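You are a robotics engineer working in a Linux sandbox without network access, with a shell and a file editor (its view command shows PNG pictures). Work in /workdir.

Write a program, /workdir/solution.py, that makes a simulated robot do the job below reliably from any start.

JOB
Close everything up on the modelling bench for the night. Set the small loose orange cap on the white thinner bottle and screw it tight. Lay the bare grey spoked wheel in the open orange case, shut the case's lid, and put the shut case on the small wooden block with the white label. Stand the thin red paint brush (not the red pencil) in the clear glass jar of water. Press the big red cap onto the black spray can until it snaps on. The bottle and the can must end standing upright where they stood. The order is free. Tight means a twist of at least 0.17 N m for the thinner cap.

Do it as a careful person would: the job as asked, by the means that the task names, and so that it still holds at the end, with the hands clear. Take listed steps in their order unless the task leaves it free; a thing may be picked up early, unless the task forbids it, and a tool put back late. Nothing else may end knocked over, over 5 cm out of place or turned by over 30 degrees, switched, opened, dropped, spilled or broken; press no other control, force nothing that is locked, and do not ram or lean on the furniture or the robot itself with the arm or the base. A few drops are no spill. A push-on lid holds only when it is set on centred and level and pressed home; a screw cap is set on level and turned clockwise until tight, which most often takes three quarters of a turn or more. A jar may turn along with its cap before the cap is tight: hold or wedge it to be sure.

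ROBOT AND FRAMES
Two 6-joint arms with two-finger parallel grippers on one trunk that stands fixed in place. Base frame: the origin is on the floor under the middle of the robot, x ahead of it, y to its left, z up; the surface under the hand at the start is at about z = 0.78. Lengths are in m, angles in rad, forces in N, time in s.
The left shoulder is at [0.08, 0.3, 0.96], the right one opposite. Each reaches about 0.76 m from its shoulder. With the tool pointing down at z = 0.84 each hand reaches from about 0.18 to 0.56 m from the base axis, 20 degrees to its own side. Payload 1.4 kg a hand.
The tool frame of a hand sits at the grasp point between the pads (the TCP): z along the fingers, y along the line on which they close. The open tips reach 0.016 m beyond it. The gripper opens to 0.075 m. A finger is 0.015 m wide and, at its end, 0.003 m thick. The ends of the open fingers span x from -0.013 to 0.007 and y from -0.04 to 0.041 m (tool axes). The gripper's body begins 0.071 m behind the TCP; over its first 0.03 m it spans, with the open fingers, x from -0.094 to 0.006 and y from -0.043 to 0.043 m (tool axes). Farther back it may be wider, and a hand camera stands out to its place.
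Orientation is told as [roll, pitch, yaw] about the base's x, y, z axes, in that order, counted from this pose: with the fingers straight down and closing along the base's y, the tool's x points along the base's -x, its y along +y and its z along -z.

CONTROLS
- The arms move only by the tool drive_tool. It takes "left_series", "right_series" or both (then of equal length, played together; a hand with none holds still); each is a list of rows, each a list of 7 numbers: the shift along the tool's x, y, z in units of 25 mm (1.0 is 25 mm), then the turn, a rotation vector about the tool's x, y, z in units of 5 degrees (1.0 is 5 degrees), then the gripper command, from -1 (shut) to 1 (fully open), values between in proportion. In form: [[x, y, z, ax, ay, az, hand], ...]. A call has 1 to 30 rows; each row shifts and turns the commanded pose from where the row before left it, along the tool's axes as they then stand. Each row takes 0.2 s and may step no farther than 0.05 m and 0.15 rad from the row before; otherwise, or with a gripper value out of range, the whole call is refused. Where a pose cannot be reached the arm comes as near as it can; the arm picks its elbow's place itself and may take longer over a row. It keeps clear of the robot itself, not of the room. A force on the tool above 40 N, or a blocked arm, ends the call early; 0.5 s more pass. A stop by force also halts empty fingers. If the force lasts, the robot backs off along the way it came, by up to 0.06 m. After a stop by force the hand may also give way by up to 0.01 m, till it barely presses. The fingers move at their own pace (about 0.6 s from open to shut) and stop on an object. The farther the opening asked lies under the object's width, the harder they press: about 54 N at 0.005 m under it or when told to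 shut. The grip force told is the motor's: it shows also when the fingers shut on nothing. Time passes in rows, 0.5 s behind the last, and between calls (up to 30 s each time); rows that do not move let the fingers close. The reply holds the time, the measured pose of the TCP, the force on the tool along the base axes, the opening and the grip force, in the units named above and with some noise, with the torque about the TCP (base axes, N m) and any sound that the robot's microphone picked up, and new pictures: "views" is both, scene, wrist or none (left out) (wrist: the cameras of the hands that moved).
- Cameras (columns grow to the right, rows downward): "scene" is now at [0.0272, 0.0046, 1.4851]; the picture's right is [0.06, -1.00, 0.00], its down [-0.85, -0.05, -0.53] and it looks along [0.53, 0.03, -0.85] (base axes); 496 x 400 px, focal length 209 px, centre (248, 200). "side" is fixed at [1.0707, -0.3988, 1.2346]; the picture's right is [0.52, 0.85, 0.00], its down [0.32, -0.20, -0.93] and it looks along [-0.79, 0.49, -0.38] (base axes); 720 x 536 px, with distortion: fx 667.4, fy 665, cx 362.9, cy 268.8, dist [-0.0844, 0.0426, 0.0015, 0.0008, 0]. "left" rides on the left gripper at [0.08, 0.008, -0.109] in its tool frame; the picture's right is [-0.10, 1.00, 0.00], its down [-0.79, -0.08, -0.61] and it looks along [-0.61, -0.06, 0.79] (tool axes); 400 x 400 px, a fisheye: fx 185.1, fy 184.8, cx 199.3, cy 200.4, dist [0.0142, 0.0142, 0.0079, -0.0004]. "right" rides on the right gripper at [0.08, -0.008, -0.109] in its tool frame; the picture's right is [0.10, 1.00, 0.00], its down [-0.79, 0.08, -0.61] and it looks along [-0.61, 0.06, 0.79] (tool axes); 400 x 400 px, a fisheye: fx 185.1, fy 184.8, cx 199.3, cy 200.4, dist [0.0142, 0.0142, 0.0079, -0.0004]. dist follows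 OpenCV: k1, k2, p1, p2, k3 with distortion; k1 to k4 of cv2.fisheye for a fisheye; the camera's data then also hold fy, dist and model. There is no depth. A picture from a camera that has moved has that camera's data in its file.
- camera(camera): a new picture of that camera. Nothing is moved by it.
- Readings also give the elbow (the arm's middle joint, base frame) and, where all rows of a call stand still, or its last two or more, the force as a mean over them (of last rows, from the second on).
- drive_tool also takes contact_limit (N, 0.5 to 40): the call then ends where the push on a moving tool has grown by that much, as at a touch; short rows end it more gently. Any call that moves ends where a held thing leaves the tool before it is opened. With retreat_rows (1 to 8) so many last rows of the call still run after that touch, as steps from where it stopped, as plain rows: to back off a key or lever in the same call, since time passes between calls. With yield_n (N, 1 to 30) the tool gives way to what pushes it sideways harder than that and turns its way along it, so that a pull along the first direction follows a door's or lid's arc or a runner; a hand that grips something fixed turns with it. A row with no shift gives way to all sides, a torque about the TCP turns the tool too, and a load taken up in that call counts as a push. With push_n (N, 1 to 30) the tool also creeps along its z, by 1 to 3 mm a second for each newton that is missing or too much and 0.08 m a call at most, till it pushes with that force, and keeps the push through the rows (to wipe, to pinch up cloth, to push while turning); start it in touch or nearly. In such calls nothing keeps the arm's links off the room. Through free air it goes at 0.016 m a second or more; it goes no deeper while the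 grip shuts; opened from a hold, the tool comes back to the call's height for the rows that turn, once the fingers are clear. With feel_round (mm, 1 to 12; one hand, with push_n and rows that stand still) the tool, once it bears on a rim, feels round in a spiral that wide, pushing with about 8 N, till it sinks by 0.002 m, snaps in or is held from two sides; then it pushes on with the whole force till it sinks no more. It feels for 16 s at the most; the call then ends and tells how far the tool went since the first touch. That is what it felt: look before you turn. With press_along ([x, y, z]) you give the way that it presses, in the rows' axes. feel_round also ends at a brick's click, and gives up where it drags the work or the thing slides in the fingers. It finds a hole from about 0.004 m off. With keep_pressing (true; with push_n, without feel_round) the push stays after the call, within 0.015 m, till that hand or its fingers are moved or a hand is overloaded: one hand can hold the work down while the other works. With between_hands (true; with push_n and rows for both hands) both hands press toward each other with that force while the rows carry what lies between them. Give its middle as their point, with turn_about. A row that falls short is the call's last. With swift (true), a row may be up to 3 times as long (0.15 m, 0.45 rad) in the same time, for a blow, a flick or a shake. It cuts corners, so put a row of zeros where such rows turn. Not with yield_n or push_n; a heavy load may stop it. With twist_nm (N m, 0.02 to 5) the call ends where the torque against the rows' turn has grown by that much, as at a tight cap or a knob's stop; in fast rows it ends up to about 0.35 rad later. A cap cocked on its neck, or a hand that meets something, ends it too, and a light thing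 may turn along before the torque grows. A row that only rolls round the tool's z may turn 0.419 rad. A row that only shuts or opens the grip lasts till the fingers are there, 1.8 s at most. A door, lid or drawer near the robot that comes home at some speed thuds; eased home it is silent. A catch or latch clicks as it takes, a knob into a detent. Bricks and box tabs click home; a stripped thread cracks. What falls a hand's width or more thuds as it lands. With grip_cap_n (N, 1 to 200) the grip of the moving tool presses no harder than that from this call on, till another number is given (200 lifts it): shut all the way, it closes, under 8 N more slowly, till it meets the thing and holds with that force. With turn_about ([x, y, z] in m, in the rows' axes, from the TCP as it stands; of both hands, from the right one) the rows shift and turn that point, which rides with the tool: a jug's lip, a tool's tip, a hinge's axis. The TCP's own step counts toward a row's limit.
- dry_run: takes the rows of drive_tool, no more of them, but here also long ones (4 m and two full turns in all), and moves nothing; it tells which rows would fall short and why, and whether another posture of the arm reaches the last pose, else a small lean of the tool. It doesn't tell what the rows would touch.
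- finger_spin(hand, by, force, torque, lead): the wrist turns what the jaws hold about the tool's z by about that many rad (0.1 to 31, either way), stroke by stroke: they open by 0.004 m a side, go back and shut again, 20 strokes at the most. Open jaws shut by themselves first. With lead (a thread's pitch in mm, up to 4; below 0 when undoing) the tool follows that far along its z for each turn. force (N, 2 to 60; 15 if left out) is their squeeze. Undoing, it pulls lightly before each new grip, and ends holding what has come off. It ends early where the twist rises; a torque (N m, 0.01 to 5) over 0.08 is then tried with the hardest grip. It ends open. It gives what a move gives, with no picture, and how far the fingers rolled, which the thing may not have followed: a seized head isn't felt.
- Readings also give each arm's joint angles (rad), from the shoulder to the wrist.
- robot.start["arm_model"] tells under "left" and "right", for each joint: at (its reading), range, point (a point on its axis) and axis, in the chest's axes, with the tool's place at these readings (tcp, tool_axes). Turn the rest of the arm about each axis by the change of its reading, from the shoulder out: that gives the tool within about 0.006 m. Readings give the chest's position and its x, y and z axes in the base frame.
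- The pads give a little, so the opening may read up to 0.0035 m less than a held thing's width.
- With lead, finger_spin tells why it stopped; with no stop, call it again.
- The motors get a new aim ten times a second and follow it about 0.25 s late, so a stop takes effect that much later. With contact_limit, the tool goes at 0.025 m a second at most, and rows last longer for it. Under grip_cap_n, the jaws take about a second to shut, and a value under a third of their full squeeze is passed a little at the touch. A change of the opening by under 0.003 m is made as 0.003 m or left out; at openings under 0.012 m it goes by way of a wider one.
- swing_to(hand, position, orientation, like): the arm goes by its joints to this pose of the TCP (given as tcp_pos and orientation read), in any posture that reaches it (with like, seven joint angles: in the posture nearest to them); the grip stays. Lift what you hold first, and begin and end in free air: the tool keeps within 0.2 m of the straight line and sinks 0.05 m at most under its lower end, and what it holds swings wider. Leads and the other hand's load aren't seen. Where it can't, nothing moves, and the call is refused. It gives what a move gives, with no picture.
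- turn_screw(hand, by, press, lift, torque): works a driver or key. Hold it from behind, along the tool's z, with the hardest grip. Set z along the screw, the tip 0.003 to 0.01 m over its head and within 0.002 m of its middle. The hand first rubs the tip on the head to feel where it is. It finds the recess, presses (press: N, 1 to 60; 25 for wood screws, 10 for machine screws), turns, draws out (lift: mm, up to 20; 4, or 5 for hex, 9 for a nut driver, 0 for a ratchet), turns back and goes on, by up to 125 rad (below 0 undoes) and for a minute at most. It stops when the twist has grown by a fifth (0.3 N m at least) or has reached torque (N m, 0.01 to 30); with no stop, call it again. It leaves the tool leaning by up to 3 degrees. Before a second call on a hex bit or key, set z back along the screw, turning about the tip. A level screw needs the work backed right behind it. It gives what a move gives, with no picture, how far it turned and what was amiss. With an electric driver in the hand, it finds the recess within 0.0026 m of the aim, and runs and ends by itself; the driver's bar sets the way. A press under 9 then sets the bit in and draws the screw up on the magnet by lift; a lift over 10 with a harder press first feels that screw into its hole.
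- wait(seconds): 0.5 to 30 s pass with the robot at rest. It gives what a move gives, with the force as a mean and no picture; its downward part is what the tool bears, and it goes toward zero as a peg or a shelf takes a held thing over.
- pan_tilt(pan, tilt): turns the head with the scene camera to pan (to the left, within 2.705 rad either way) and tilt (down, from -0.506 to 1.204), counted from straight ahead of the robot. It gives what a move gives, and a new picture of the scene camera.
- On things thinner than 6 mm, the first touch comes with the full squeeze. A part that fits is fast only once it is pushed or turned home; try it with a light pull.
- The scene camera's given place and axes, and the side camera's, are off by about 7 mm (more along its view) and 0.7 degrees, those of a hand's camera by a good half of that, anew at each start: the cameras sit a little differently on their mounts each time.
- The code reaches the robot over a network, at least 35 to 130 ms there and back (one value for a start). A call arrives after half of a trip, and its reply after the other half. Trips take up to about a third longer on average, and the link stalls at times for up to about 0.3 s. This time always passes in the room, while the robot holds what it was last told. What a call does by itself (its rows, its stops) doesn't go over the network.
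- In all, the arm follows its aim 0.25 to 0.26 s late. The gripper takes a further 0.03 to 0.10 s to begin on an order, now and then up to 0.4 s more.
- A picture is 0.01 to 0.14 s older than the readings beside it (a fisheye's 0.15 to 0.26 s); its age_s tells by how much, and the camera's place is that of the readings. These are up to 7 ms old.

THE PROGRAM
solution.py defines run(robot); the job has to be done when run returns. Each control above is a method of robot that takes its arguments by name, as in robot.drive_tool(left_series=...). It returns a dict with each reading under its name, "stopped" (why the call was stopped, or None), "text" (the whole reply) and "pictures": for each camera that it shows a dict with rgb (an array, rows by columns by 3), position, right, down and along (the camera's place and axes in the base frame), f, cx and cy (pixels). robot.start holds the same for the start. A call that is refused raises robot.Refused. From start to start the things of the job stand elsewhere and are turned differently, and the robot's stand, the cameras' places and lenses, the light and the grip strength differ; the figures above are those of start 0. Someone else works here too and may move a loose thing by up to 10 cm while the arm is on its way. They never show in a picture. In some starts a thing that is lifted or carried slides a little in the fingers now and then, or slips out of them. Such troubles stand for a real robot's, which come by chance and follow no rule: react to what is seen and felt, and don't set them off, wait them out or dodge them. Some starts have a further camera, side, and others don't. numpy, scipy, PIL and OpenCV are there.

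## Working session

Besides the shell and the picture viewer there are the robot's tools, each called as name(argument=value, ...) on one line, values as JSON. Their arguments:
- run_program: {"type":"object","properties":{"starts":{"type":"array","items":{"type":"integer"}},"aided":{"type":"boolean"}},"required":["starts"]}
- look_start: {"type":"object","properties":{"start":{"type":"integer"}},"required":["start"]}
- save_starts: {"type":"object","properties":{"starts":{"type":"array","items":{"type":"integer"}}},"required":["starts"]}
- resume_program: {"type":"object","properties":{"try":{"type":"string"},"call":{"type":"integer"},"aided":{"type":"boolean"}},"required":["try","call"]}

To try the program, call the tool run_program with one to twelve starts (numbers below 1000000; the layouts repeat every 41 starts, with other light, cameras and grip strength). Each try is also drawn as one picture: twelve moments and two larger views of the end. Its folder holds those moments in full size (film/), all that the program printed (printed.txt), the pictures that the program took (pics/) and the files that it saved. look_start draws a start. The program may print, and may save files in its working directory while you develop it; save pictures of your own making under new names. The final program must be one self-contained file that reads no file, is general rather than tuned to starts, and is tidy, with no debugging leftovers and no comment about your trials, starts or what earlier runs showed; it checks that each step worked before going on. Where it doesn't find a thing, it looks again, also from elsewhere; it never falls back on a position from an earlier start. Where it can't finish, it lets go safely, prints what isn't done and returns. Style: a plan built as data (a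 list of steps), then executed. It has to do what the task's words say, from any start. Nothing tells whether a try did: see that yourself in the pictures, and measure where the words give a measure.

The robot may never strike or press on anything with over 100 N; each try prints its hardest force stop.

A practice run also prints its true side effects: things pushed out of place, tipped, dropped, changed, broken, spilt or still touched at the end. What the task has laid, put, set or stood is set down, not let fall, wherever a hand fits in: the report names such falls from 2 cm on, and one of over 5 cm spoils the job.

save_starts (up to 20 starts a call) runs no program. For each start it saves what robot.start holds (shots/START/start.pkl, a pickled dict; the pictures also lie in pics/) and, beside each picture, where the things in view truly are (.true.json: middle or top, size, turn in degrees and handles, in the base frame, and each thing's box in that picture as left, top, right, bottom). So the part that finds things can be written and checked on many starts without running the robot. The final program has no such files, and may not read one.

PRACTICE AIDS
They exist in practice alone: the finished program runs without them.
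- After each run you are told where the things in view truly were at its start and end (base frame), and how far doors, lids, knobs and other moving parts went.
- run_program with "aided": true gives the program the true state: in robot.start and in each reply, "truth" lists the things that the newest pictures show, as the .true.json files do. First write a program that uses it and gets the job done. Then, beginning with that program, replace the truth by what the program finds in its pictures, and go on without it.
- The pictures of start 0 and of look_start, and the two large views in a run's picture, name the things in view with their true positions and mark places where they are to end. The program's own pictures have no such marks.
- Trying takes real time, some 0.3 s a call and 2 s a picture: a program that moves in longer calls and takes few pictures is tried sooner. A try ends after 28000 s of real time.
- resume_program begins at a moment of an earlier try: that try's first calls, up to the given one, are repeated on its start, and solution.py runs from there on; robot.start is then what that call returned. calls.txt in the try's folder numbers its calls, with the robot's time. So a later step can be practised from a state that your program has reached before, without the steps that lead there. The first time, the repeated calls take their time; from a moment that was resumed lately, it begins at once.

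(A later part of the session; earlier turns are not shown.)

run_program(starts=[971538,272569,985836,558128,102627,447163,449272,690270,832758,632067,934845,210479], aided=false)

```text
start 971538: the program ran to its end; ended at 810 s after 365 calls; force stops 0; side effects: none; picture: runs/037_start971538/film.png
truly, at the start (base frame, m): thinner bottle middle [0.481, -0.086, 0.838], turned -99.0 degrees; grey spoked wheel middle [0.349, -0.173, 0.787], turned -91.0 degrees; parts case top [0.359, -0.044, 0.782], turned -2.0 degrees; parts case lid middle [0.361, -0.003, 0.839], turned to 100.0 degrees (shut 0.0, open 115.0); orange parts case middle [0.359, -0.044, 0.792], turned -2.0 degrees; wooden display base middle [0.53, 0.048, 0.79], turned -25.0 degrees; red paint brush middle [0.402, 0.256, 0.783], turned 87.0 degrees; rinsing jar middle [0.616, 0.203, 0.822], turned 37.0 degrees; spray can middle [0.329, 0.236, 0.869], turned -127.0 degrees; lid middle [0.5, 0.31, 0.806], turned -90.0 degrees; thinner cap middle [0.46, -0.17, 0.787], turned -90.0 degrees; timer dial middle [0.575, -0.285, 0.828], turned to 0.0 degrees (shut 0.0, open 355.0); kitchen timer middle [0.575, -0.285, 0.797], turned -90.0 degrees; steel parts dish middle [0.595, -0.405, 0.801], turned -90.0 degrees; black computer mouse middle [0.63, -0.169, 0.801], turned -87.0 degrees; instruction sheet middle [0.36, -0.57, 0.78], its own corners [[0.267, -0.725, 0.78], [0.474, -0.71, 0.78], [0.453, -0.415, 0.78], [0.246, -0.43, 0.781]], 100% lying open
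truly, at the end (base frame, m): thinner bottle middle [0.483, -0.088, 0.838], turned -100.0 degrees; grey spoked wheel middle [0.532, 0.051, 0.807], turned -46.0 degrees; parts case top [0.533, 0.048, 0.8], turned -25.0 degrees; parts case lid middle [0.532, 0.047, 0.823], turned to -0.0 degrees (shut 0.0, open 115.0); orange parts case middle [0.533, 0.048, 0.81], turned -25.0 degrees; wooden display base middle [0.53, 0.048, 0.79], turned -25.0 degrees; red paint brush middle [0.383, 0.174, 0.782], turned 87.0 degrees; rinsing jar middle [0.616, 0.203, 0.822], turned 37.0 degrees; spray can middle [0.329, 0.236, 0.869], turned -128.0 degrees; instruction sheet middle [0.36, -0.57, 0.78], its own corners [[0.267, -0.725, 0.78], [0.474, -0.71, 0.78], [0.453, -0.415, 0.78], [0.246, -0.43, 0.781]], 100% lying open; lid middle [0.329, 0.236, 0.953], turned -80.0 degrees; tweezer leg middle [0.537, -0.609, 0.784], turned to -0.0 degrees (shut 0.0, open 6.0); steel tweezers middle [0.543, -0.617, 0.784], turned -90.0 degrees; wooden stirrer middle [0.557, 0.655, 0.781], turned -88.0 degrees; yellow paint brush middle [0.592, 0.641, 0.782], turned -96.0 degrees; pencil middle [0.6, -0.525, 0.784], turned -2.0 degrees
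truly, parts that move: parts case lid turns from 0 (shut) to 115 (open) degrees: 100 at the start, -0 to 100 on the way, -0 at the end; timer dial turns from 0 (shut) to 355 (open) degrees: 0 at the start, 0 to 0 on the way, 0 at the end; right mouse button turns from 0 (shut) to 2 (open) degrees: -0 at the start, -0 to -0 on the way, -0 at the end; tweezer leg turns from 0 (shut) to 6 (open) degrees: -0 at the start, -0 to -0 on the way, -0 at the end; left mouse button turns from 0 (shut) to 2 (open) degrees: -0 at the start, -0 to -0 on the way, -0 at the end; scroll wheel turns from 0 (shut) to 360 (open) degrees: 0 at the start, 0 to 0 on the way, 0 at the end; lamp head turns from -25 (shut) to 45 (open) degrees: 0 at the start, 0 to 0 on the way, 0 at the end
Trouble in the step to stand the brush in the jar: the brush is not where it was
Trouble in the step to stand the brush in the jar: no way to carry the brush
Trouble in the step to stand the brush in the jar: no way to carry the brush
Trouble in the step to stand the brush in the jar: no way to carry the brush
Trouble in the step to stand the brush in the jar: no way to carry the brush
Not done: stand the brush in the jar

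start 272569: the program ran to its end; ended at 433 s after 228 calls; force stops 0; side effects: none; picture: runs/037_start272569/film.png
truly, at the start (base frame, m): thinner bottle middle [0.428, -0.154, 0.838], turned 20.0 degrees; grey spoked wheel middle [0.315, -0.261, 0.787], turned -151.0 degrees; parts case top [0.306, -0.106, 0.782], turned -145.0 degrees; parts case lid middle [0.33, -0.14, 0.839], turned to 100.0 degrees (shut 0.0, open 115.0); orange parts case middle [0.306, -0.106, 0.792], turned -145.0 degrees; wooden display base middle [0.408, 0.062, 0.789], turned -13.0 degrees; red paint brush middle [0.288, 0.19, 0.783], turned 107.0 degrees; rinsing jar middle [0.542, 0.153, 0.819], turned 3.0 degrees; spray can middle [0.391, 0.251, 0.869], turned -120.0 degrees; lid middle [0.5, 0.261, 0.806], turned -90.0 degrees; thinner cap middle [0.46, -0.22, 0.787], turned -90.0 degrees; timer dial middle [0.575, -0.335, 0.828], turned to 0.0 degrees (shut 0.0, open 355.0); kitchen timer middle [0.575, -0.335, 0.797], turned -90.0 degrees; narrow sprue middle [0.698, 0.257, 0.787], turned -90.0 degrees; black computer mouse middle [0.63, -0.219, 0.801], turned -87.0 degrees; steel parts dish middle [0.595, -0.455, 0.801], turned -90.0 degrees
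truly, at the end (base frame, m): thinner bottle middle [0.427, -0.159, 0.838], turned 17.0 degrees; grey spoked wheel middle [0.406, 0.064, 0.805], turned -64.0 degrees; parts case top [0.408, 0.064, 0.798], turned 166.0 degrees; parts case lid middle [0.408, 0.065, 0.822], turned to 0.0 degrees (shut 0.0, open 115.0); orange parts case middle [0.408, 0.064, 0.808], turned 166.0 degrees; wooden display base middle [0.408, 0.062, 0.789], turned -13.0 degrees; red paint brush middle [0.563, 0.155, 0.853], turned 179.0 degrees; rinsing jar middle [0.542, 0.153, 0.819], turned 4.0 degrees; spray can middle [0.39, 0.252, 0.869], turned -120.0 degrees; instruction sheet middle [0.36, -0.62, 0.78], its own corners [[0.267, -0.775, 0.78], [0.474, -0.76, 0.78], [0.453, -0.465, 0.78], [0.246, -0.48, 0.781]], 100% lying open; lid middle [0.39, 0.252, 0.953], turned -61.0 degrees; tweezer leg middle [0.537, -0.659, 0.784], turned to -0.0 degrees (shut 0.0, open 6.0); wooden stirrer middle [0.557, 0.605, 0.781], turned -88.0 degrees; steel tweezers middle [0.543, -0.667, 0.784], turned -90.0 degrees; yellow paint brush middle [0.592, 0.591, 0.782], turned -96.0 degrees; pencil middle [0.6, -0.575, 0.784], turned -2.0 degrees
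truly, parts that move: parts case lid turns from 0 (shut) to 115 (open) degrees: 100 at the start, -0 to 100 on the way, 0 at the end; timer dial turns from 0 (shut) to 355 (open) degrees: 0 at the start, 0 to 0 on the way, 0 at the end; lamp head turns from -25 (shut) to 45 (open) degrees: 0 at the start, 0 to 0 on the way, 0 at the end; left mouse button turns from 0 (shut) to 2 (open) degrees: -0 at the start, -0 to -0 on the way, -0 at the end; right mouse button turns from 0 (shut) to 2 (open) degrees: -0 at the start, -0 to -0 on the way, -0 at the end; tweezer leg turns from 0 (shut) to 6 (open) degrees: -0 at the start, -0 to -0 on the way, -0 at the end; nipper handle turns from 0 (shut) to 18 (open) degrees: -0 at the start, -0 to -0 on the way, -0 at the end

start 985836: the program ran to its end; ended at 453 s after 252 calls; force stops 0; side effects: none; picture: runs/037_start985836/film.png
truly, at the start (base frame, m): thinner bottle middle [0.396, -0.242, 0.838], turned -167.0 degrees; grey spoked wheel middle [0.295, -0.14, 0.787], turned 23.0 degrees; parts case top [0.321, -0.034, 0.782], turned 12.0 degrees; parts case lid middle [0.313, 0.006, 0.839], turned to 100.0 degrees (shut 0.0, open 115.0); orange parts case middle [0.321, -0.034, 0.792], turned 12.0 degrees; wooden display base middle [0.502, 0.032, 0.789], turned -7.0 degrees; red paint brush middle [0.275, 0.177, 0.783], turned -87.0 degrees; rinsing jar middle [0.637, 0.152, 0.822], turned 50.0 degrees; spray can middle [0.396, 0.179, 0.869], turned -6.0 degrees; lid middle [0.5, 0.26, 0.806], turned -90.0 degrees; thinner cap middle [0.46, -0.22, 0.787], turned -90.0 degrees; timer dial middle [0.575, -0.335, 0.828], turned to 0.0 degrees (shut 0.0, open 355.0); kitchen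 timer middle [0.575, -0.335, 0.797], turned -90.0 degrees; narrow sprue middle [0.698, 0.257, 0.787], turned -90.0 degrees; steel parts dish middle [0.595, -0.455, 0.801], turned -90.0 degrees; instruction sheet middle [0.36, -0.62, 0.78], its own corners [[0.267, -0.775, 0.78], [0.474, -0.76, 0.78], [0.453, -0.465, 0.78], [0.246, -0.48, 0.781]], 100% lying open
truly, at the end (base frame, m): thinner bottle middle [0.397, -0.247, 0.838], turned -170.0 degrees; grey spoked wheel middle [0.498, 0.035, 0.806], turned 128.0 degrees; parts case top [0.498, 0.033, 0.799], turned 85.0 degrees; parts case lid middle [0.5, 0.034, 0.822], turned to -0.0 degrees (shut 0.0, open 115.0); orange parts case middle [0.498, 0.033, 0.809], turned 85.0 degrees; wooden display base middle [0.502, 0.032, 0.789], turned -7.0 degrees; red paint brush middle [0.656, 0.143, 0.856], turned 159.0 degrees; rinsing jar middle [0.637, 0.152, 0.822], turned 50.0 degrees; spray can middle [0.396, 0.179, 0.869], turned -6.0 degrees; instruction sheet middle [0.36, -0.62, 0.78], its own corners [[0.267, -0.775, 0.78], [0.474, -0.76, 0.78], [0.453, -0.465, 0.78], [0.246, -0.48, 0.781]], 100% lying open; thinner cap middle [0.397, -0.247, 0.892], turned 27.0 degrees; tweezer leg middle [0.537, -0.659, 0.784], turned to -0.0 degrees (shut 0.0, open 6.0); wooden stirrer middle [0.557, 0.605, 0.781], turned -88.0 degrees; steel tweezers middle [0.543, -0.667, 0.784], turned -90.0 degrees; yellow paint brush middle [0.592, 0.591, 0.782], turned -96.0 degrees; pencil middle [0.6, -0.575, 0.784], turned -2.0 degrees
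truly, parts that move: parts case lid turns from 0 (shut) to 115 (open) degrees: 100 at the start, -0 to 100 on the way, -0 at the end; timer dial turns from 0 (shut) to 355 (open) degrees: 0 at the start, 0 to 0 on the way, 0 at the end; right mouse button turns from 0 (shut) to 2 (open) degrees: -0 at the start, -0 to -0 on the way, -0 at the end; left mouse button turns from 0 (shut) to 2 (open) degrees: -0 at the start, -0 to -0 on the way, -0 at the end; tweezer leg turns from 0 (shut) to 6 (open) degrees: -0 at the start, -0 to -0 on the way, -0 at the end; scroll wheel turns from 0 (shut) to 360 (open) degrees: 0 at the start, 0 to 0 on the way, 0 at the end; lamp head turns from -25 (shut) to 45 (open) degrees: 0 at the start, 0 to 0 on the way, 0 at the end

start 558128: the program ran to its end; ended at 684 s after 367 calls; force stops 0; side effects: none; picture: runs/037_start558128/film.png
truly, at the start (base frame, m): thinner bottle middle [0.539, -0.21, 0.838], turned -143.0 degrees; grey spoked wheel middle [0.429, -0.3, 0.787], turned 134.0 degrees; parts case top [0.323, -0.072, 0.782], turned 27.0 degrees; parts case lid middle [0.304, -0.035, 0.839], turned to 100.0 degrees (shut 0.0, open 115.0); orange parts case middle [0.323, -0.072, 0.792], turned 27.0 degrees; wooden display base middle [0.556, -0.088, 0.789], turned -95.0 degrees; red paint brush middle [0.317, 0.123, 0.783], turned -119.0 degrees; rinsing jar middle [0.66, 0.15, 0.822], turned -90.0 degrees; spray can middle [0.46, 0.23, 0.869], turned -178.0 degrees; thinner cap middle [0.51, -0.27, 0.787], turned -90.0 degrees; timer dial middle [0.625, -0.385, 0.828], turned to 0.0 degrees (shut 0.0, open 355.0); kitchen timer middle [0.625, -0.385, 0.797], turned -90.0 degrees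; lid middle [0.55, 0.21, 0.806], turned -90.0 degrees; black computer mouse middle [0.68, -0.269, 0.801], turned -87.0 degrees; left mouse button middle [0.703, -0.25, 0.81], turned to -0.0 degrees (shut 0.0, open 2.0); steel parts dish middle [0.645, -0.505, 0.801], turned -90.0 degrees
truly, at the end (base frame, m): thinner bottle middle [0.546, -0.209, 0.838], turned -144.0 degrees; grey spoked wheel middle [0.556, -0.09, 0.806], turned 49.0 degrees; parts case top [0.558, -0.089, 0.799], turned -5.0 degrees; parts case lid middle [0.558, -0.09, 0.822], turned to -0.0 degrees (shut 0.0, open 115.0); orange parts case middle [0.558, -0.089, 0.809], turned -5.0 degrees; wooden display base middle [0.556, -0.088, 0.789], turned -95.0 degrees; red paint brush middle [0.681, 0.154, 0.857], turned 12.0 degrees; rinsing jar middle [0.66, 0.15, 0.822], turned -90.0 degrees; spray can middle [0.46, 0.23, 0.869], turned -178.0 degrees; instruction sheet middle [0.41, -0.67, 0.78], its own corners [[0.317, -0.825, 0.78], [0.524, -0.81, 0.78], [0.503, -0.515, 0.78], [0.296, -0.53, 0.781]], 100% lying open; lid middle [0.46, 0.23, 0.953], turned -131.0 degrees; wooden stirrer middle [0.607, 0.555, 0.781], turned -88.0 degrees; tweezer leg middle [0.587, -0.709, 0.784], turned to -0.0 degrees (shut 0.0, open 6.0); timer dial middle [0.625, -0.385, 0.828], turned to 0.0 degrees (shut 0.0, open 355.0)
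truly, parts that move: parts case lid turns from 0 (shut) to 115 (open) degrees: 100 at the start, -0 to 100 on the way, -0 at the end; timer dial turns from 0 (shut) to 355 (open) degrees: 0 at the start, 0 to 0 on the way, 0 at the end; left mouse button turns from 0 (shut) to 2 (open) degrees: -0 at the start, -0 to -0 on the way, -0 at the end; right mouse button turns from 0 (shut) to 2 (open) degrees: -0 at the start, -0 to -0 on the way, -0 at the end; tweezer leg turns from 0 (shut) to 6 (open) degrees: -0 at the start, -0 to -0 on the way, -0 at the end; nipper handle turns from 0 (shut) to 18 (open) degrees: -0 at the start, -0 to -0 on the way, -0 at the end; lamp head turns from -25 (shut) to 45 (open) degrees: 0 at the start, 0 to 0 on the way, 0 at the end
Trouble in the step to screw the orange cap tight: the cap is not between the fingers

start 102627: the program ran to its end; ended at 690 s after 348 calls; force stops 0; side effects: none; picture: runs/037_start102627/film.png
truly, at the start (base frame, m): thinner bottle middle [0.426, -0.108, 0.838], turned 92.0 degrees; grey spoked wheel middle [0.312, -0.105, 0.787], turned 10.0 degrees; parts case top [0.341, -0.002, 0.782], turned 135.0 degrees; parts case lid middle [0.312, -0.031, 0.839], turned to 100.0 degrees (shut 0.0, open 115.0); orange parts case middle [0.341, -0.002, 0.792], turned 135.0 degrees; wooden display base middle [0.498, 0.006, 0.789], turned -112.0 degrees; red paint brush middle [0.387, 0.262, 0.783], turned -97.0 degrees; rinsing jar middle [0.614, 0.204, 0.822], turned -82.0 degrees; spray can middle [0.482, 0.21, 0.869], turned -72.0 degrees; lid middle [0.5, 0.31, 0.806], turned -90.0 degrees; thinner cap middle [0.46, -0.17, 0.787], turned -90.0 degrees; timer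 dial middle [0.575, -0.285, 0.828], turned to 0.0 degrees (shut 0.0, open 355.0); kitchen timer middle [0.575, -0.285, 0.797], turned -90.0 degrees; steel parts dish middle [0.595, -0.405, 0.801], turned -90.0 degrees; black computer mouse middle [0.63, -0.169, 0.801], turned -87.0 degrees; instruction sheet middle [0.36, -0.57, 0.78], its own corners [[0.267, -0.725, 0.78], [0.474, -0.71, 0.78], [0.453, -0.415, 0.78], [0.246, -0.43, 0.781]], 100% lying open
truly, at the end (base frame, m): thinner bottle middle [0.43, -0.11, 0.838], turned 86.0 degrees; grey spoked wheel middle [0.502, 0.005, 0.806], turned -139.0 degrees; parts case top [0.501, 0.006, 0.799], turned 158.0 degrees; parts case lid middle [0.502, 0.007, 0.822], turned to -0.0 degrees (shut 0.0, open 115.0); orange parts case middle [0.501, 0.005, 0.809], turned 158.0 degrees; wooden display base middle [0.498, 0.006, 0.789], turned -112.0 degrees; red paint brush middle [0.629, 0.19, 0.856], turned 144.0 degrees; rinsing jar middle [0.614, 0.204, 0.822], turned -82.0 degrees; spray can middle [0.482, 0.21, 0.869], turned -71.0 degrees; instruction sheet middle [0.36, -0.57, 0.78], its own corners [[0.267, -0.725, 0.78], [0.474, -0.71, 0.78], [0.453, -0.415, 0.78], [0.246, -0.43, 0.781]], 100% lying open; tweezer leg middle [0.537, -0.609, 0.784], turned to -0.0 degrees (shut 0.0, open 6.0); steel tweezers middle [0.543, -0.617, 0.784], turned -90.0 degrees; wooden stirrer middle [0.557, 0.655, 0.781], turned -88.0 degrees; yellow paint brush middle [0.592, 0.641, 0.782], turned -96.0 degrees; pencil middle [0.6, -0.525, 0.784], turned -2.0 degrees; lid middle [0.482, 0.21, 0.953], turned -30.0 degrees
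truly, parts that move: parts case lid turns from 0 (shut) to 115 (open) degrees: 100 at the start, -0 to 100 on the way, -0 at the end; timer dial turns from 0 (shut) to 355 (open) degrees: 0 at the start, 0 to 0 on the way, 0 at the end; right mouse button turns from 0 (shut) to 2 (open) degrees: -0 at the start, -0 to -0 on the way, -0 at the end; tweezer leg turns from 0 (shut) to 6 (open) degrees: -0 at the start, -0 to -0 on the way, -0 at the end; left mouse button turns from 0 (shut) to 2 (open) degrees: -0 at the start, -0 to -0 on the way, -0 at the end; scroll wheel turns from 0 (shut) to 360 (open) degrees: 0 at the start, 0 to 0 on the way, 0 at the end; lamp head turns from -25 (shut) to 45 (open) degrees: 0 at the start, 0 to 0 on the way, 0 at the end
Trouble in the step to stand the brush in the jar: the brush is not where it was
Trouble in the step to stand the brush in the jar: stopped in row 1 (left hand): the held thing left the tool; the commanded pose is now the measured one

start 447163: the program ran to its end; ended at 454 s after 235 calls; force stops 0; side effects: none; picture: runs/037_start447163/film.png
truly, at the start (base frame, m): thinner bottle middle [0.426, -0.16, 0.838], turned 127.0 degrees; grey spoked wheel middle [0.274, -0.306, 0.787], turned -72.0 degrees; parts case top [0.307, -0.066, 0.782], turned 50.0 degrees; parts case lid middle [0.276, -0.039, 0.839], turned to 100.0 degrees (shut 0.0, open 115.0); orange parts case middle [0.307, -0.066, 0.792], turned 50.0 degrees; wooden display base middle [0.468, 0.013, 0.79], turned 89.0 degrees; red paint brush middle [0.325, 0.161, 0.783], turned -90.0 degrees; rinsing jar middle [0.56, 0.15, 0.822], turned -90.0 degrees; spray can middle [0.425, 0.12, 0.869], turned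 -90.0 degrees; thinner cap middle [0.41, -0.27, 0.787], turned -90.0 degrees; lid middle [0.45, 0.21, 0.806], turned -90.0 degrees; timer dial middle [0.525, -0.385, 0.828], turned to 0.0 degrees (shut 0.0, open 355.0); kitchen timer middle [0.525, -0.385, 0.797], turned -90.0 degrees; black computer mouse middle [0.58, -0.269, 0.801], turned -87.0 degrees; right mouse button middle [0.606, -0.285, 0.81], turned to -0.0 degrees (shut 0.0, open 2.0); left mouse button middle [0.603, -0.25, 0.81], turned to -0.0 degrees (shut 0.0, open 2.0)
truly, at the end (base frame, m): thinner bottle middle [0.426, -0.165, 0.838], turned 126.0 degrees; grey spoked wheel middle [0.469, 0.008, 0.808], turned -123.0 degrees; parts case top [0.471, 0.01, 0.8], turned -1.0 degrees; parts case lid middle [0.47, 0.008, 0.824], turned to 0.2 degrees (shut 0.0, open 115.0); orange parts case middle [0.47, 0.01, 0.81], turned -1.0 degrees; wooden display base middle [0.468, 0.013, 0.79], turned 89.0 degrees; red paint brush middle [0.575, 0.136, 0.856], turned 137.0 degrees; rinsing jar middle [0.56, 0.15, 0.822], turned -90.0 degrees; spray can middle [0.425, 0.121, 0.869], turned -89.0 degrees; instruction sheet middle [0.31, -0.67, 0.78], its own corners [[0.217, -0.825, 0.78], [0.424, -0.81, 0.78], [0.403, -0.515, 0.78], [0.196, -0.53, 0.781]], 100% lying open; wooden stirrer middle [0.507, 0.555, 0.781], turned -88.0 degrees; tweezer leg middle [0.487, -0.709, 0.784], turned to -0.0 degrees (shut 0.0, open 6.0); yellow paint brush middle [0.542, 0.541, 0.782], turned -96.0 degrees; steel parts dish middle [0.545, -0.505, 0.801], turned -90.0 degrees; pencil middle [0.55, -0.625, 0.784], turned -2.0 degrees; timer dial middle [0.525, -0.385, 0.828], turned to 0.0 degrees (shut 0.0, open 355.0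)
truly, parts that move: parts case lid turns from 0 (shut) to 115 (open) degrees: 100 at the start, -0 to 100 on the way, 0.2 at the end; timer dial turns from 0 (shut) to 355 (open) degrees: 0 at the start, 0 to 0 on the way, 0 at the end; right mouse button turns from 0 (shut) to 2 (open) degrees: -0 at the start, -0 to -0 on the way, -0 at the end; left mouse button turns from 0 (shut) to 2 (open) degrees: -0 at the start, -0 to -0 on the way, -0 at the end; tweezer leg turns from 0 (shut) to 6 (open) degrees: -0 at the start, -0 to -0 on the way, -0 at the end; lamp head turns from -25 (shut) to 45 (open) degrees: 0 at the start, 0 to 0 on the way, 0 at the end

start 449272: the program ran to its end; ended at 467 s after 246 calls; force stops 0; side effects: none; picture: runs/037_start449272/film.png
truly, at the start (base frame, m): thinner bottle middle [0.378, -0.257, 0.838], turned 50.0 degrees; grey spoked wheel middle [0.326, -0.169, 0.787], turned -99.0 degrees; parts case top [0.279, -0.029, 0.782], turned 74.0 degrees; parts case lid middle [0.239, -0.017, 0.839], turned to 100.0 degrees (shut 0.0, open 115.0); orange parts case middle [0.279, -0.029, 0.792], turned 74.0 degrees; wooden display base middle [0.528, 0.035, 0.79], turned 161.0 degrees; red paint brush middle [0.321, 0.348, 0.783], turned 76.0 degrees; rinsing jar middle [0.661, 0.151, 0.822], turned 87.0 degrees; spray can middle [0.475, 0.17, 0.869], turned -90.0 degrees; lid middle [0.5, 0.26, 0.806], turned -90.0 degrees; thinner cap middle [0.46, -0.22, 0.787], turned -90.0 degrees; timer dial middle [0.575, -0.335, 0.828], turned to 0.0 degrees (shut 0.0, open 355.0); kitchen timer middle [0.575, -0.335, 0.797], turned -90.0 degrees; narrow sprue middle [0.698, 0.257, 0.787], turned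 -90.0 degrees; steel parts dish middle [0.595, -0.455, 0.801], turned -90.0 degrees; instruction sheet middle [0.36, -0.62, 0.78], its own corners [[0.267, -0.775, 0.78], [0.474, -0.76, 0.78], [0.453, -0.465, 0.78], [0.246, -0.48, 0.781]], 100% lying open
truly, at the end (base frame, m): thinner bottle middle [0.381, -0.258, 0.838], turned 49.0 degrees; grey spoked wheel middle [0.531, 0.037, 0.808], turned 173.0 degrees; parts case top [0.532, 0.04, 0.801], turned 71.0 degrees; parts case lid middle [0.532, 0.039, 0.824], turned to 0.1 degrees (shut 0.0, open 115.0); orange parts case middle [0.531, 0.039, 0.811], turned 71.0 degrees; wooden display base middle [0.528, 0.035, 0.79], turned 161.0 degrees; red paint brush middle [0.673, 0.134, 0.857], turned 129.0 degrees; rinsing jar middle [0.661, 0.151, 0.822], turned 87.0 degrees; spray can middle [0.474, 0.171, 0.869], turned -90.0 degrees; instruction sheet middle [0.36, -0.62, 0.78], its own corners [[0.267, -0.775, 0.78], [0.474, -0.76, 0.78], [0.453, -0.465, 0.78], [0.246, -0.48, 0.781]], 100% lying open; thinner cap middle [0.381, -0.258, 0.892], turned 29.0 degrees; tweezer leg middle [0.537, -0.659, 0.784], turned to -0.0 degrees (shut 0.0, open 6.0); steel tweezers middle [0.543, -0.667, 0.784], turned -90.0 degrees; wooden stirrer middle [0.557, 0.605, 0.781], turned -88.0 degrees; pencil middle [0.6, -0.575, 0.784], turned -2.0 degrees; yellow paint brush middle [0.592, 0.591, 0.782], turned -96.0 degrees
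truly, parts that move: parts case lid turns from 0 (shut) to 115 (open) degrees: 100 at the start, -0 to 100.1 on the way, 0.1 at the end; timer dial turns from 0 (shut) to 355 (open) degrees: 0 at the start, 0 to 0 on the way, 0 at the end; right mouse button turns from 0 (shut) to 2 (open) degrees: -0 at the start, -0 to -0 on the way, -0 at the end; left mouse button turns from 0 (shut) to 2 (open) degrees: -0 at the start, -0 to -0 on the way, -0 at the end; tweezer leg turns from 0 (shut) to 6 (open) degrees: -0 at the start, -0 to -0 on the way, -0 at the end; scroll wheel turns from 0 (shut) to 360 (open) degrees: 0 at the start, 0 to 0 on the way, 0 at the end; lamp head turns from -25 (shut) to 45 (open) degrees: 0 at the start, 0 to 0 on the way, 0 at the end

start 690270: the program ran to its end; ended at 466 s after 266 calls; force stops 0; side effects: none; picture: runs/037_start690270/film.png
truly, at the start (base frame, m): thinner bottle middle [0.378, -0.257, 0.838], turned 50.0 degrees; grey spoked wheel middle [0.326, -0.169, 0.787], turned -99.0 degrees; parts case top [0.279, -0.029, 0.782], turned 74.0 degrees; parts case lid middle [0.239, -0.017, 0.839], turned to 100.0 degrees (shut 0.0, open 115.0); orange parts case middle [0.279, -0.029, 0.792], turned 74.0 degrees; wooden display base middle [0.528, 0.035, 0.79], turned 161.0 degrees; red paint brush middle [0.321, 0.348, 0.783], turned 76.0 degrees; rinsing jar middle [0.661, 0.151, 0.822], turned 87.0 degrees; spray can middle [0.475, 0.17, 0.869], turned -90.0 degrees; lid middle [0.5, 0.26, 0.806], turned -90.0 degrees; thinner cap middle [0.46, -0.22, 0.787], turned -90.0 degrees; timer dial middle [0.575, -0.335, 0.828], turned to 0.0 degrees (shut 0.0, open 355.0); kitchen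 timer middle [0.575, -0.335, 0.797], turned -90.0 degrees; narrow sprue middle [0.698, 0.257, 0.787], turned -90.0 degrees; instruction sheet middle [0.36, -0.62, 0.78], its own corners [[0.267, -0.775, 0.78], [0.474, -0.76, 0.78], [0.453, -0.465, 0.78], [0.246, -0.48, 0.781]], 100% lying open; steel parts dish middle [0.595, -0.455, 0.801], turned -90.0 degrees
truly, at the end (base frame, m): thinner bottle middle [0.38, -0.26, 0.838], turned 45.0 degrees; grey spoked wheel middle [0.532, 0.038, 0.808], turned 172.0 degrees; parts case top [0.532, 0.037, 0.801], turned 71.0 degrees; parts case lid middle [0.532, 0.036, 0.824], turned to -0.0 degrees (shut 0.0, open 115.0); orange parts case middle [0.531, 0.037, 0.811], turned 71.0 degrees; wooden display base middle [0.528, 0.035, 0.79], turned 161.0 degrees; red paint brush middle [0.673, 0.135, 0.856], turned 132.0 degrees; rinsing jar middle [0.661, 0.151, 0.822], turned 87.0 degrees; spray can middle [0.475, 0.17, 0.869], turned -90.0 degrees; instruction sheet middle [0.36, -0.62, 0.78], its own corners [[0.267, -0.775, 0.78], [0.474, -0.76, 0.78], [0.453, -0.465, 0.78], [0.246, -0.48, 0.781]], 100% lying open; thinner cap middle [0.38, -0.26, 0.892], turned 25.0 degrees; tweezer leg middle [0.537, -0.659, 0.784], turned to -0.0 degrees (shut 0.0, open 6.0); steel tweezers middle [0.543, -0.667, 0.784], turned -90.0 degrees; wooden stirrer middle [0.557, 0.605, 0.781], turned -88.0 degrees; pencil middle [0.6, -0.575, 0.784], turned -2.0 degrees; yellow paint brush middle [0.592, 0.591, 0.782], turned -96.0 degrees
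truly, parts that move: parts case lid turns from 0 (shut) to 115 (open) degrees: 100 at the start, -0 to 100 on the way, -0 at the end; timer dial turns from 0 (shut) to 355 (open) degrees: 0 at the start, 0 to 0 on the way, 0 at the end; right mouse button turns from 0 (shut) to 2 (open) degrees: -0 at the start, -0 to -0 on the way, -0 at the end; left mouse button turns from 0 (shut) to 2 (open) degrees: -0 at the start, -0 to -0 on the way, -0 at the end; tweezer leg turns from 0 (shut) to 6 (open) degrees: -0 at the start, -0 to -0 on the way, -0 at the end; scroll wheel turns from 0 (shut) to 360 (open) degrees: 0 at the start, 0 to 0 on the way, 0 at the end; lamp head turns from -25 (shut) to 45 (open) degrees: 0 at the start, 0 to 0 on the way, 0 at the end

start 832758: the program ran to its end; ended at 508 s after 272 calls; force stops 0; side effects: none; picture: runs/037_start832758/film.png
truly, at the start (base frame, m): thinner bottle middle [0.487, -0.112, 0.838], turned -145.0 degrees; grey spoked wheel middle [0.314, -0.115, 0.787], turned -81.0 degrees; parts case top [0.344, -0.015, 0.782], turned -47.0 degrees; parts case lid middle [0.374, 0.013, 0.839], turned to 100.0 degrees (shut 0.0, open 115.0); orange parts case middle [0.344, -0.015, 0.792], turned -47.0 degrees; wooden display base middle [0.567, 0.012, 0.79], turned 69.0 degrees; red paint brush middle [0.503, 0.35, 0.783], turned 0.0 degrees; rinsing jar middle [0.708, 0.166, 0.822], turned 13.0 degrees; spray can middle [0.476, 0.167, 0.869], turned -141.0 degrees; thinner cap middle [0.51, -0.22, 0.787], turned -90.0 degrees; lid middle [0.55, 0.26, 0.806], turned -90.0 degrees; timer dial middle [0.625, -0.335, 0.828], turned to 0.0 degrees (shut 0.0, open 355.0); kitchen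 timer middle [0.625, -0.335, 0.797], turned -90.0 degrees; black computer mouse middle [0.68, -0.219, 0.801], turned -87.0 degrees; steel parts dish middle [0.645, -0.455, 0.801], turned -90.0 degrees; right mouse button middle [0.706, -0.235, 0.81], turned to -0.0 degrees (shut 0.0, open 2.0)
truly, at the end (base frame, m): thinner bottle middle [0.487, -0.112, 0.838], turned -146.0 degrees; grey spoked wheel middle [0.58, 0.006, 0.808], turned -43.0 degrees; parts case top [0.58, 0.007, 0.801], turned -22.0 degrees; parts case lid middle [0.578, 0.005, 0.825], turned to -0.0 degrees (shut 0.0, open 115.0); orange parts case middle [0.579, 0.007, 0.811], turned -22.0 degrees; wooden display base middle [0.567, 0.012, 0.79], turned 69.0 degrees; red paint brush middle [0.724, 0.153, 0.856], turned 138.0 degrees; rinsing jar middle [0.708, 0.166, 0.822], turned 13.0 degrees; spray can middle [0.475, 0.168, 0.869], turned -141.0 degrees; instruction sheet middle [0.41, -0.62, 0.78], its own corners [[0.317, -0.775, 0.78], [0.524, -0.76, 0.78], [0.503, -0.465, 0.78], [0.296, -0.48, 0.781]], 100% lying open; tweezer leg middle [0.587, -0.659, 0.784], turned to -0.0 degrees (shut 0.0, open 6.0); wooden stirrer middle [0.607, 0.605, 0.781], turned -88.0 degrees; steel tweezers middle [0.593, -0.667, 0.784], turned -90.0 degrees
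truly, parts that move: parts case lid turns from 0 (shut) to 115 (open) degrees: 100 at the start, -0 to 100 on the way, -0 at the end; timer dial turns from 0 (shut) to 355 (open) degrees: 0 at the start, 0 to 0 on the way, 0 at the end; right mouse button turns from 0 (shut) to 2 (open) degrees: -0 at the start, -0 to -0 on the way, -0 at the end; left mouse button turns from 0 (shut) to 2 (open) degrees: -0 at the start, -0 to -0 on the way, -0 at the end; tweezer leg turns from 0 (shut) to 6 (open) degrees: -0 at the start, -0 to -0 on the way, -0 at the end; scroll wheel turns from 0 (shut) to 360 (open) degrees: 0 at the start, 0 to 0 on the way, 0 at the end; lamp head turns from -25 (shut) to 45 (open) degrees: 0 at the start, 0 to 0 on the way, 0 at the end; top drawer unit drawer slides from 0 (shut) to 455 (open) mm: 0 at the start, 0 to 0 on the way, 0 at the end

start 632067: the program ran to its end; ended at 656 s after 317 calls; force stops 0; side effects: none; picture: runs/037_start632067/film.png
truly, at the start (base frame, m): thinner bottle middle [0.484, -0.182, 0.838], turned 63.0 degrees; grey spoked wheel middle [0.382, -0.335, 0.787], turned -165.0 degrees; parts case top [0.321, -0.084, 0.782], turned -175.0 degrees; parts case lid middle [0.324, -0.125, 0.839], turned to 100.0 degrees (shut 0.0, open 115.0); orange parts case middle [0.321, -0.084, 0.792], turned -175.0 degrees; wooden display base middle [0.525, -0.04, 0.789], turned 0.0 degrees; red paint brush middle [0.351, 0.192, 0.783], turned -83.0 degrees; rinsing jar middle [0.651, 0.115, 0.822], turned 99.0 degrees; spray can middle [0.417, 0.045, 0.869], turned 180.0 degrees; thinner cap middle [0.46, -0.27, 0.787], turned -90.0 degrees; lid middle [0.5, 0.21, 0.806], turned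 -90.0 degrees; timer dial middle [0.575, -0.385, 0.828], turned to 0.0 degrees (shut 0.0, open 355.0); kitchen timer middle [0.575, -0.385, 0.797], turned -90.0 degrees; black computer mouse middle [0.63, -0.269, 0.801], turned -87.0 degrees; right mouse button middle [0.656, -0.285, 0.81], turned to -0.0 degrees (shut 0.0, open 2.0); left mouse button middle [0.653, -0.25, 0.81], turned to -0.0 degrees (shut 0.0, open 2.0)
truly, at the end (base frame, m): thinner bottle middle [0.489, -0.185, 0.838], turned 61.0 degrees; grey spoked wheel middle [0.525, -0.039, 0.805], turned -15.0 degrees; parts case top [0.525, -0.039, 0.798], turned 179.0 degrees; parts case lid middle [0.525, -0.038, 0.822], turned to -0.0 degrees (shut 0.0, open 115.0); orange parts case middle [0.525, -0.039, 0.808], turned 179.0 degrees; wooden display base middle [0.525, -0.04, 0.789], turned 0.0 degrees; red paint brush middle [0.67, 0.106, 0.857], turned 160.0 degrees; rinsing jar middle [0.651, 0.115, 0.822], turned 99.0 degrees; spray can middle [0.416, 0.046, 0.869], turned 180.0 degrees; instruction sheet middle [0.36, -0.67, 0.78], its own corners [[0.267, -0.825, 0.78], [0.474, -0.81, 0.78], [0.453, -0.515, 0.78], [0.246, -0.53, 0.781]], 100% lying open; wooden stirrer middle [0.557, 0.555, 0.781], turned -88.0 degrees; tweezer leg middle [0.537, -0.709, 0.784], turned to -0.0 degrees (shut 0.0, open 6.0); steel parts dish middle [0.595, -0.505, 0.801], turned -90.0 degrees; yellow paint brush middle [0.592, 0.541, 0.782], turned -96.0 degrees; timer dial middle [0.575, -0.385, 0.828], turned to 0.0 degrees (shut 0.0, open 355.0); pencil middle [0.6, -0.625, 0.784], turned -2.0 degrees
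truly, parts that move: parts case lid turns from 0 (shut) to 115 (open) degrees: 100 at the start, -0 to 100 on the way, -0 at the end; timer dial turns from 0 (shut) to 355 (open) degrees: 0 at the start, 0 to 0 on the way, 0 at the end; right mouse button turns from 0 (shut) to 2 (open) degrees: -0 at the start, -0 to -0 on the way, -0 at the end; left mouse button turns from 0 (shut) to 2 (open) degrees: -0 at the start, -0 to -0 on the way, -0 at the end; tweezer leg turns from 0 (shut) to 6 (open) degrees: -0 at the start, -0 to -0 on the way, -0 at the end; scroll wheel turns from 0 (shut) to 360 (open) degrees: 0 at the start, 0 to 0 on the way, 0 at the end; lamp head turns from -25 (shut) to 45 (open) degrees: 0 at the start, 0 to 0 on the way, 0 at the end
Trouble in the step to lay the wheel in the case: the wheel is not where it was
Trouble in the step to lay the wheel in the case: no free way for the right arm

start 934845: the program ran to its end; ended at 629 s after 344 calls; force stops 0; side effects: none; picture: runs/037_start934845/film.png
truly, at the start (base frame, m): thinner bottle middle [0.426, -0.108, 0.838], turned 92.0 degrees; grey spoked wheel middle [0.312, -0.105, 0.787], turned 10.0 degrees; parts case top [0.341, -0.002, 0.782], turned 135.0 degrees; parts case lid middle [0.312, -0.031, 0.839], turned to 100.0 degrees (shut 0.0, open 115.0); orange parts case middle [0.341, -0.002, 0.792], turned 135.0 degrees; wooden display base middle [0.498, 0.006, 0.789], turned -112.0 degrees; red paint brush middle [0.387, 0.262, 0.783], turned -97.0 degrees; rinsing jar middle [0.614, 0.204, 0.822], turned -82.0 degrees; spray can middle [0.482, 0.21, 0.869], turned -72.0 degrees; lid middle [0.5, 0.31, 0.806], turned -90.0 degrees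; thinner cap middle [0.46, -0.17, 0.787], turned -90.0 degrees; timer dial middle [0.575, -0.285, 0.828], turned to 0.0 degrees (shut 0.0, open 355.0); kitchen timer middle [0.575, -0.285, 0.797], turned -90.0 degrees; steel parts dish middle [0.595, -0.405, 0.801], turned -90.0 degrees; black computer mouse middle [0.63, -0.169, 0.801], turned -87.0 degrees; instruction sheet middle [0.36, -0.57, 0.78], its own corners [[0.267, -0.725, 0.78], [0.474, -0.71, 0.78], [0.453, -0.415, 0.78], [0.246, -0.43, 0.781]], 100% lying open
truly, at the end (base frame, m): thinner bottle middle [0.424, -0.11, 0.838], turned 91.0 degrees; grey spoked wheel middle [0.512, 0.004, 0.806], turned -147.0 degrees; parts case top [0.499, 0.008, 0.799], turned 158.0 degrees; parts case lid middle [0.5, 0.009, 0.822], turned to -0.0 degrees (shut 0.0, open 115.0); orange parts case middle [0.499, 0.008, 0.809], turned 158.0 degrees; wooden display base middle [0.498, 0.006, 0.789], turned -112.0 degrees; red paint brush middle [0.623, 0.186, 0.856], turned 116.0 degrees; rinsing jar middle [0.614, 0.204, 0.822], turned -82.0 degrees; spray can middle [0.481, 0.21, 0.869], turned -71.0 degrees; instruction sheet middle [0.36, -0.57, 0.78], its own corners [[0.267, -0.725, 0.78], [0.474, -0.71, 0.78], [0.453, -0.415, 0.78], [0.246, -0.43, 0.781]], 100% lying open; tweezer leg middle [0.537, -0.609, 0.784], turned to -0.0 degrees (shut 0.0, open 6.0); steel tweezers middle [0.543, -0.617, 0.784], turned -90.0 degrees; wooden stirrer middle [0.557, 0.655, 0.781], turned -88.0 degrees; pencil middle [0.6, -0.525, 0.784], turned -2.0 degrees; yellow paint brush middle [0.592, 0.641, 0.782], turned -96.0 degrees; steel parts dish middle [0.595, -0.405, 0.801], turned -90.0 degrees
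truly, parts that move: parts case lid turns from 0 (shut) to 115 (open) degrees: 100 at the start, -0 to 100 on the way, -0 at the end; timer dial turns from 0 (shut) to 355 (open) degrees: 0 at the start, 0 to 0 on the way, 0 at the end; right mouse button turns from 0 (shut) to 2 (open) degrees: -0 at the start, -0 to -0 on the way, -0 at the end; tweezer leg turns from 0 (shut) to 6 (open) degrees: -0 at the start, -0 to -0 on the way, -0 at the end; left mouse button turns from 0 (shut) to 2 (open) degrees: -0 at the start, -0 to -0 on the way, -0 at the end; scroll wheel turns from 0 (shut) to 360 (open) degrees: 0 at the start, 0 to 0 on the way, 0 at the end; lamp head turns from -25 (shut) to 45 (open) degrees: 0 at the start, 0 to 0 on the way, 0 at the end
Trouble in the step to put the case on the block: stopped in row 4 (left hand): the held thing left the tool; the commanded pose is now the measured one

start 210479: the program ran to its end; ended at 428 s after 225 calls; force stops 0; side effects: none; picture: runs/037_start210479/film.png
truly, at the start (base frame, m): thinner bottle middle [0.389, -0.268, 0.838], turned 174.0 degrees; grey spoked wheel middle [0.288, -0.173, 0.787], turned 158.0 degrees; parts case top [0.344, -0.042, 0.782], turned 174.0 degrees; parts case lid middle [0.34, -0.083, 0.839], turned to 100.0 degrees (shut 0.0, open 115.0); orange parts case middle [0.344, -0.042, 0.792], turned 174.0 degrees; wooden display base middle [0.52, -0.018, 0.789], turned -4.0 degrees; red paint brush middle [0.301, 0.229, 0.783], turned -97.0 degrees; rinsing jar middle [0.61, 0.15, 0.822], turned -90.0 degrees; spray can middle [0.379, 0.211, 0.869], turned 66.0 degrees; lid middle [0.5, 0.21, 0.806], turned -90.0 degrees; thinner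 cap middle [0.46, -0.27, 0.787], turned -90.0 degrees; narrow sprue middle [0.698, 0.207, 0.787], turned -90.0 degrees; wooden stirrer middle [0.557, 0.555, 0.781], turned -88.0 degrees; yellow paint brush middle [0.592, 0.541, 0.782], turned -96.0 degrees; timer dial middle [0.575, -0.385, 0.828], turned to 0.0 degrees (shut 0.0, open 355.0); kitchen timer middle [0.575, -0.385, 0.797], turned -90.0 degrees
truly, at the end (base frame, m): thinner bottle middle [0.388, -0.268, 0.838], turned 174.0 degrees; grey spoked wheel middle [0.525, -0.022, 0.806], turned 24.0 degrees; parts case top [0.523, -0.021, 0.799], turned -94.0 degrees; parts case lid middle [0.522, -0.02, 0.822], turned to -0.0 degrees (shut 0.0, open 115.0); orange parts case middle [0.523, -0.02, 0.809], turned -94.0 degrees; wooden display base middle [0.52, -0.018, 0.789], turned -4.0 degrees; red paint brush middle [0.629, 0.143, 0.856], turned 159.0 degrees; rinsing jar middle [0.61, 0.15, 0.822], turned -90.0 degrees; spray can middle [0.379, 0.211, 0.869], turned 66.0 degrees; instruction sheet middle [0.36, -0.67, 0.78], its own corners [[0.267, -0.825, 0.78], [0.474, -0.81, 0.78], [0.453, -0.515, 0.78], [0.246, -0.53, 0.781]], 100% lying open; thinner cap middle [0.388, -0.268, 0.892], turned 110.0 degrees; wooden stirrer middle [0.557, 0.555, 0.781], turned -88.0 degrees; tweezer leg middle [0.537, -0.709, 0.784], turned to -0.0 degrees (shut 0.0, open 6.0); lid middle [0.379, 0.211, 0.953], turned -31.0 degrees; yellow paint brush middle [0.592, 0.541, 0.782], turned -96.0 degrees; pencil middle [0.6, -0.625, 0.784], turned -2.0 degrees
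truly, parts that move: parts case lid turns from 0 (shut) to 115 (open) degrees: 100 at the start, -0 to 100 on the way, -0 at the end; timer dial turns from 0 (shut) to 355 (open) degrees: 0 at the start, 0 to 0 on the way, 0 at the end; lamp head turns from -25 (shut) to 45 (open) degrees: 0 at the start, 0 to 0 on the way, 0 at the end; right mouse button turns from 0 (shut) to 2 (open) degrees: -0 at the start, -0 to -0 on the way, -0 at the end; left mouse button turns from 0 (shut) to 2 (open) degrees: -0 at the start, -0 to -0 on the way, -0 at the end; tweezer leg turns from 0 (shut) to 6 (open) degrees: -0 at the start, -0 to -0 on the way, -0 at the end
```

```bash
cd /workdir && cp solution.py final_v2.py && python dev/caps.py 037 && ls dev && ls runs/037_start971538 && ls runs/037_start971538/pics | tail -20
```

```text
ba.py
ba1.py
build.sh
canlib.py
caps.py
e1.py
e2.py
e3.py
exp10.py
exp11.py
exp12.py
exp13.py
exp2.py
exp3.py
exp4.py
exp5.py
exp6.py
exp7.py
exp8.py
exp9.py
fit1.py
gt.py
harness.py
kin.py
lib.py
lint.py
mkprobe.py
show.sh
sub.py
sum.py
t1.py
t10.py
t11.py
t12.py
t13.py
t14.py
t15.py
t16.py
t17.py
t18.py
t19.py
t2.py
t20.py
t21.py
t22.py
t23.py
t24.py
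t25.py
t26.py
t27.py
t28.py
t29.py
t3.py
t30.py
t31.py
t32.py
t33.py
t34.py
t35.py
t36.py
t37.py
t38.py
t39.py
t4.py
t40.py
t41.py
t42.py
t43.py
t44.py
t45.py
t46.py
t47.py
t48.py
t49.py
t5.py
t50.py
t51.py
t52.py
t53.py
t54.py
t55.py
t56.py
t57.py
t58.py
t59.py
t6.py
t60.py
t61.py
t62.py
t63.py
t64.py
t65.py
t66.py
t67.py
t68.py
t69.py
t7.py
t70.py
t71.py
t72.py
t73.py
t74.py
t8.py
t80.py
t81.py
t82.py
t9.py
x
calls.txt
film
film.png
pics
printed.txt
solution.py
392_left.json
392_left.png
394_left.json
394_left.png
396_left.json
396_left.png
399_right.json
399_right.png
401_right.json
401_right.png
403_right.json
403_right.png
405_right.json
405_right.png
407_right.json
407_right.png
409_right.json
409_right.png
411_scene.json
411_scene.png
```

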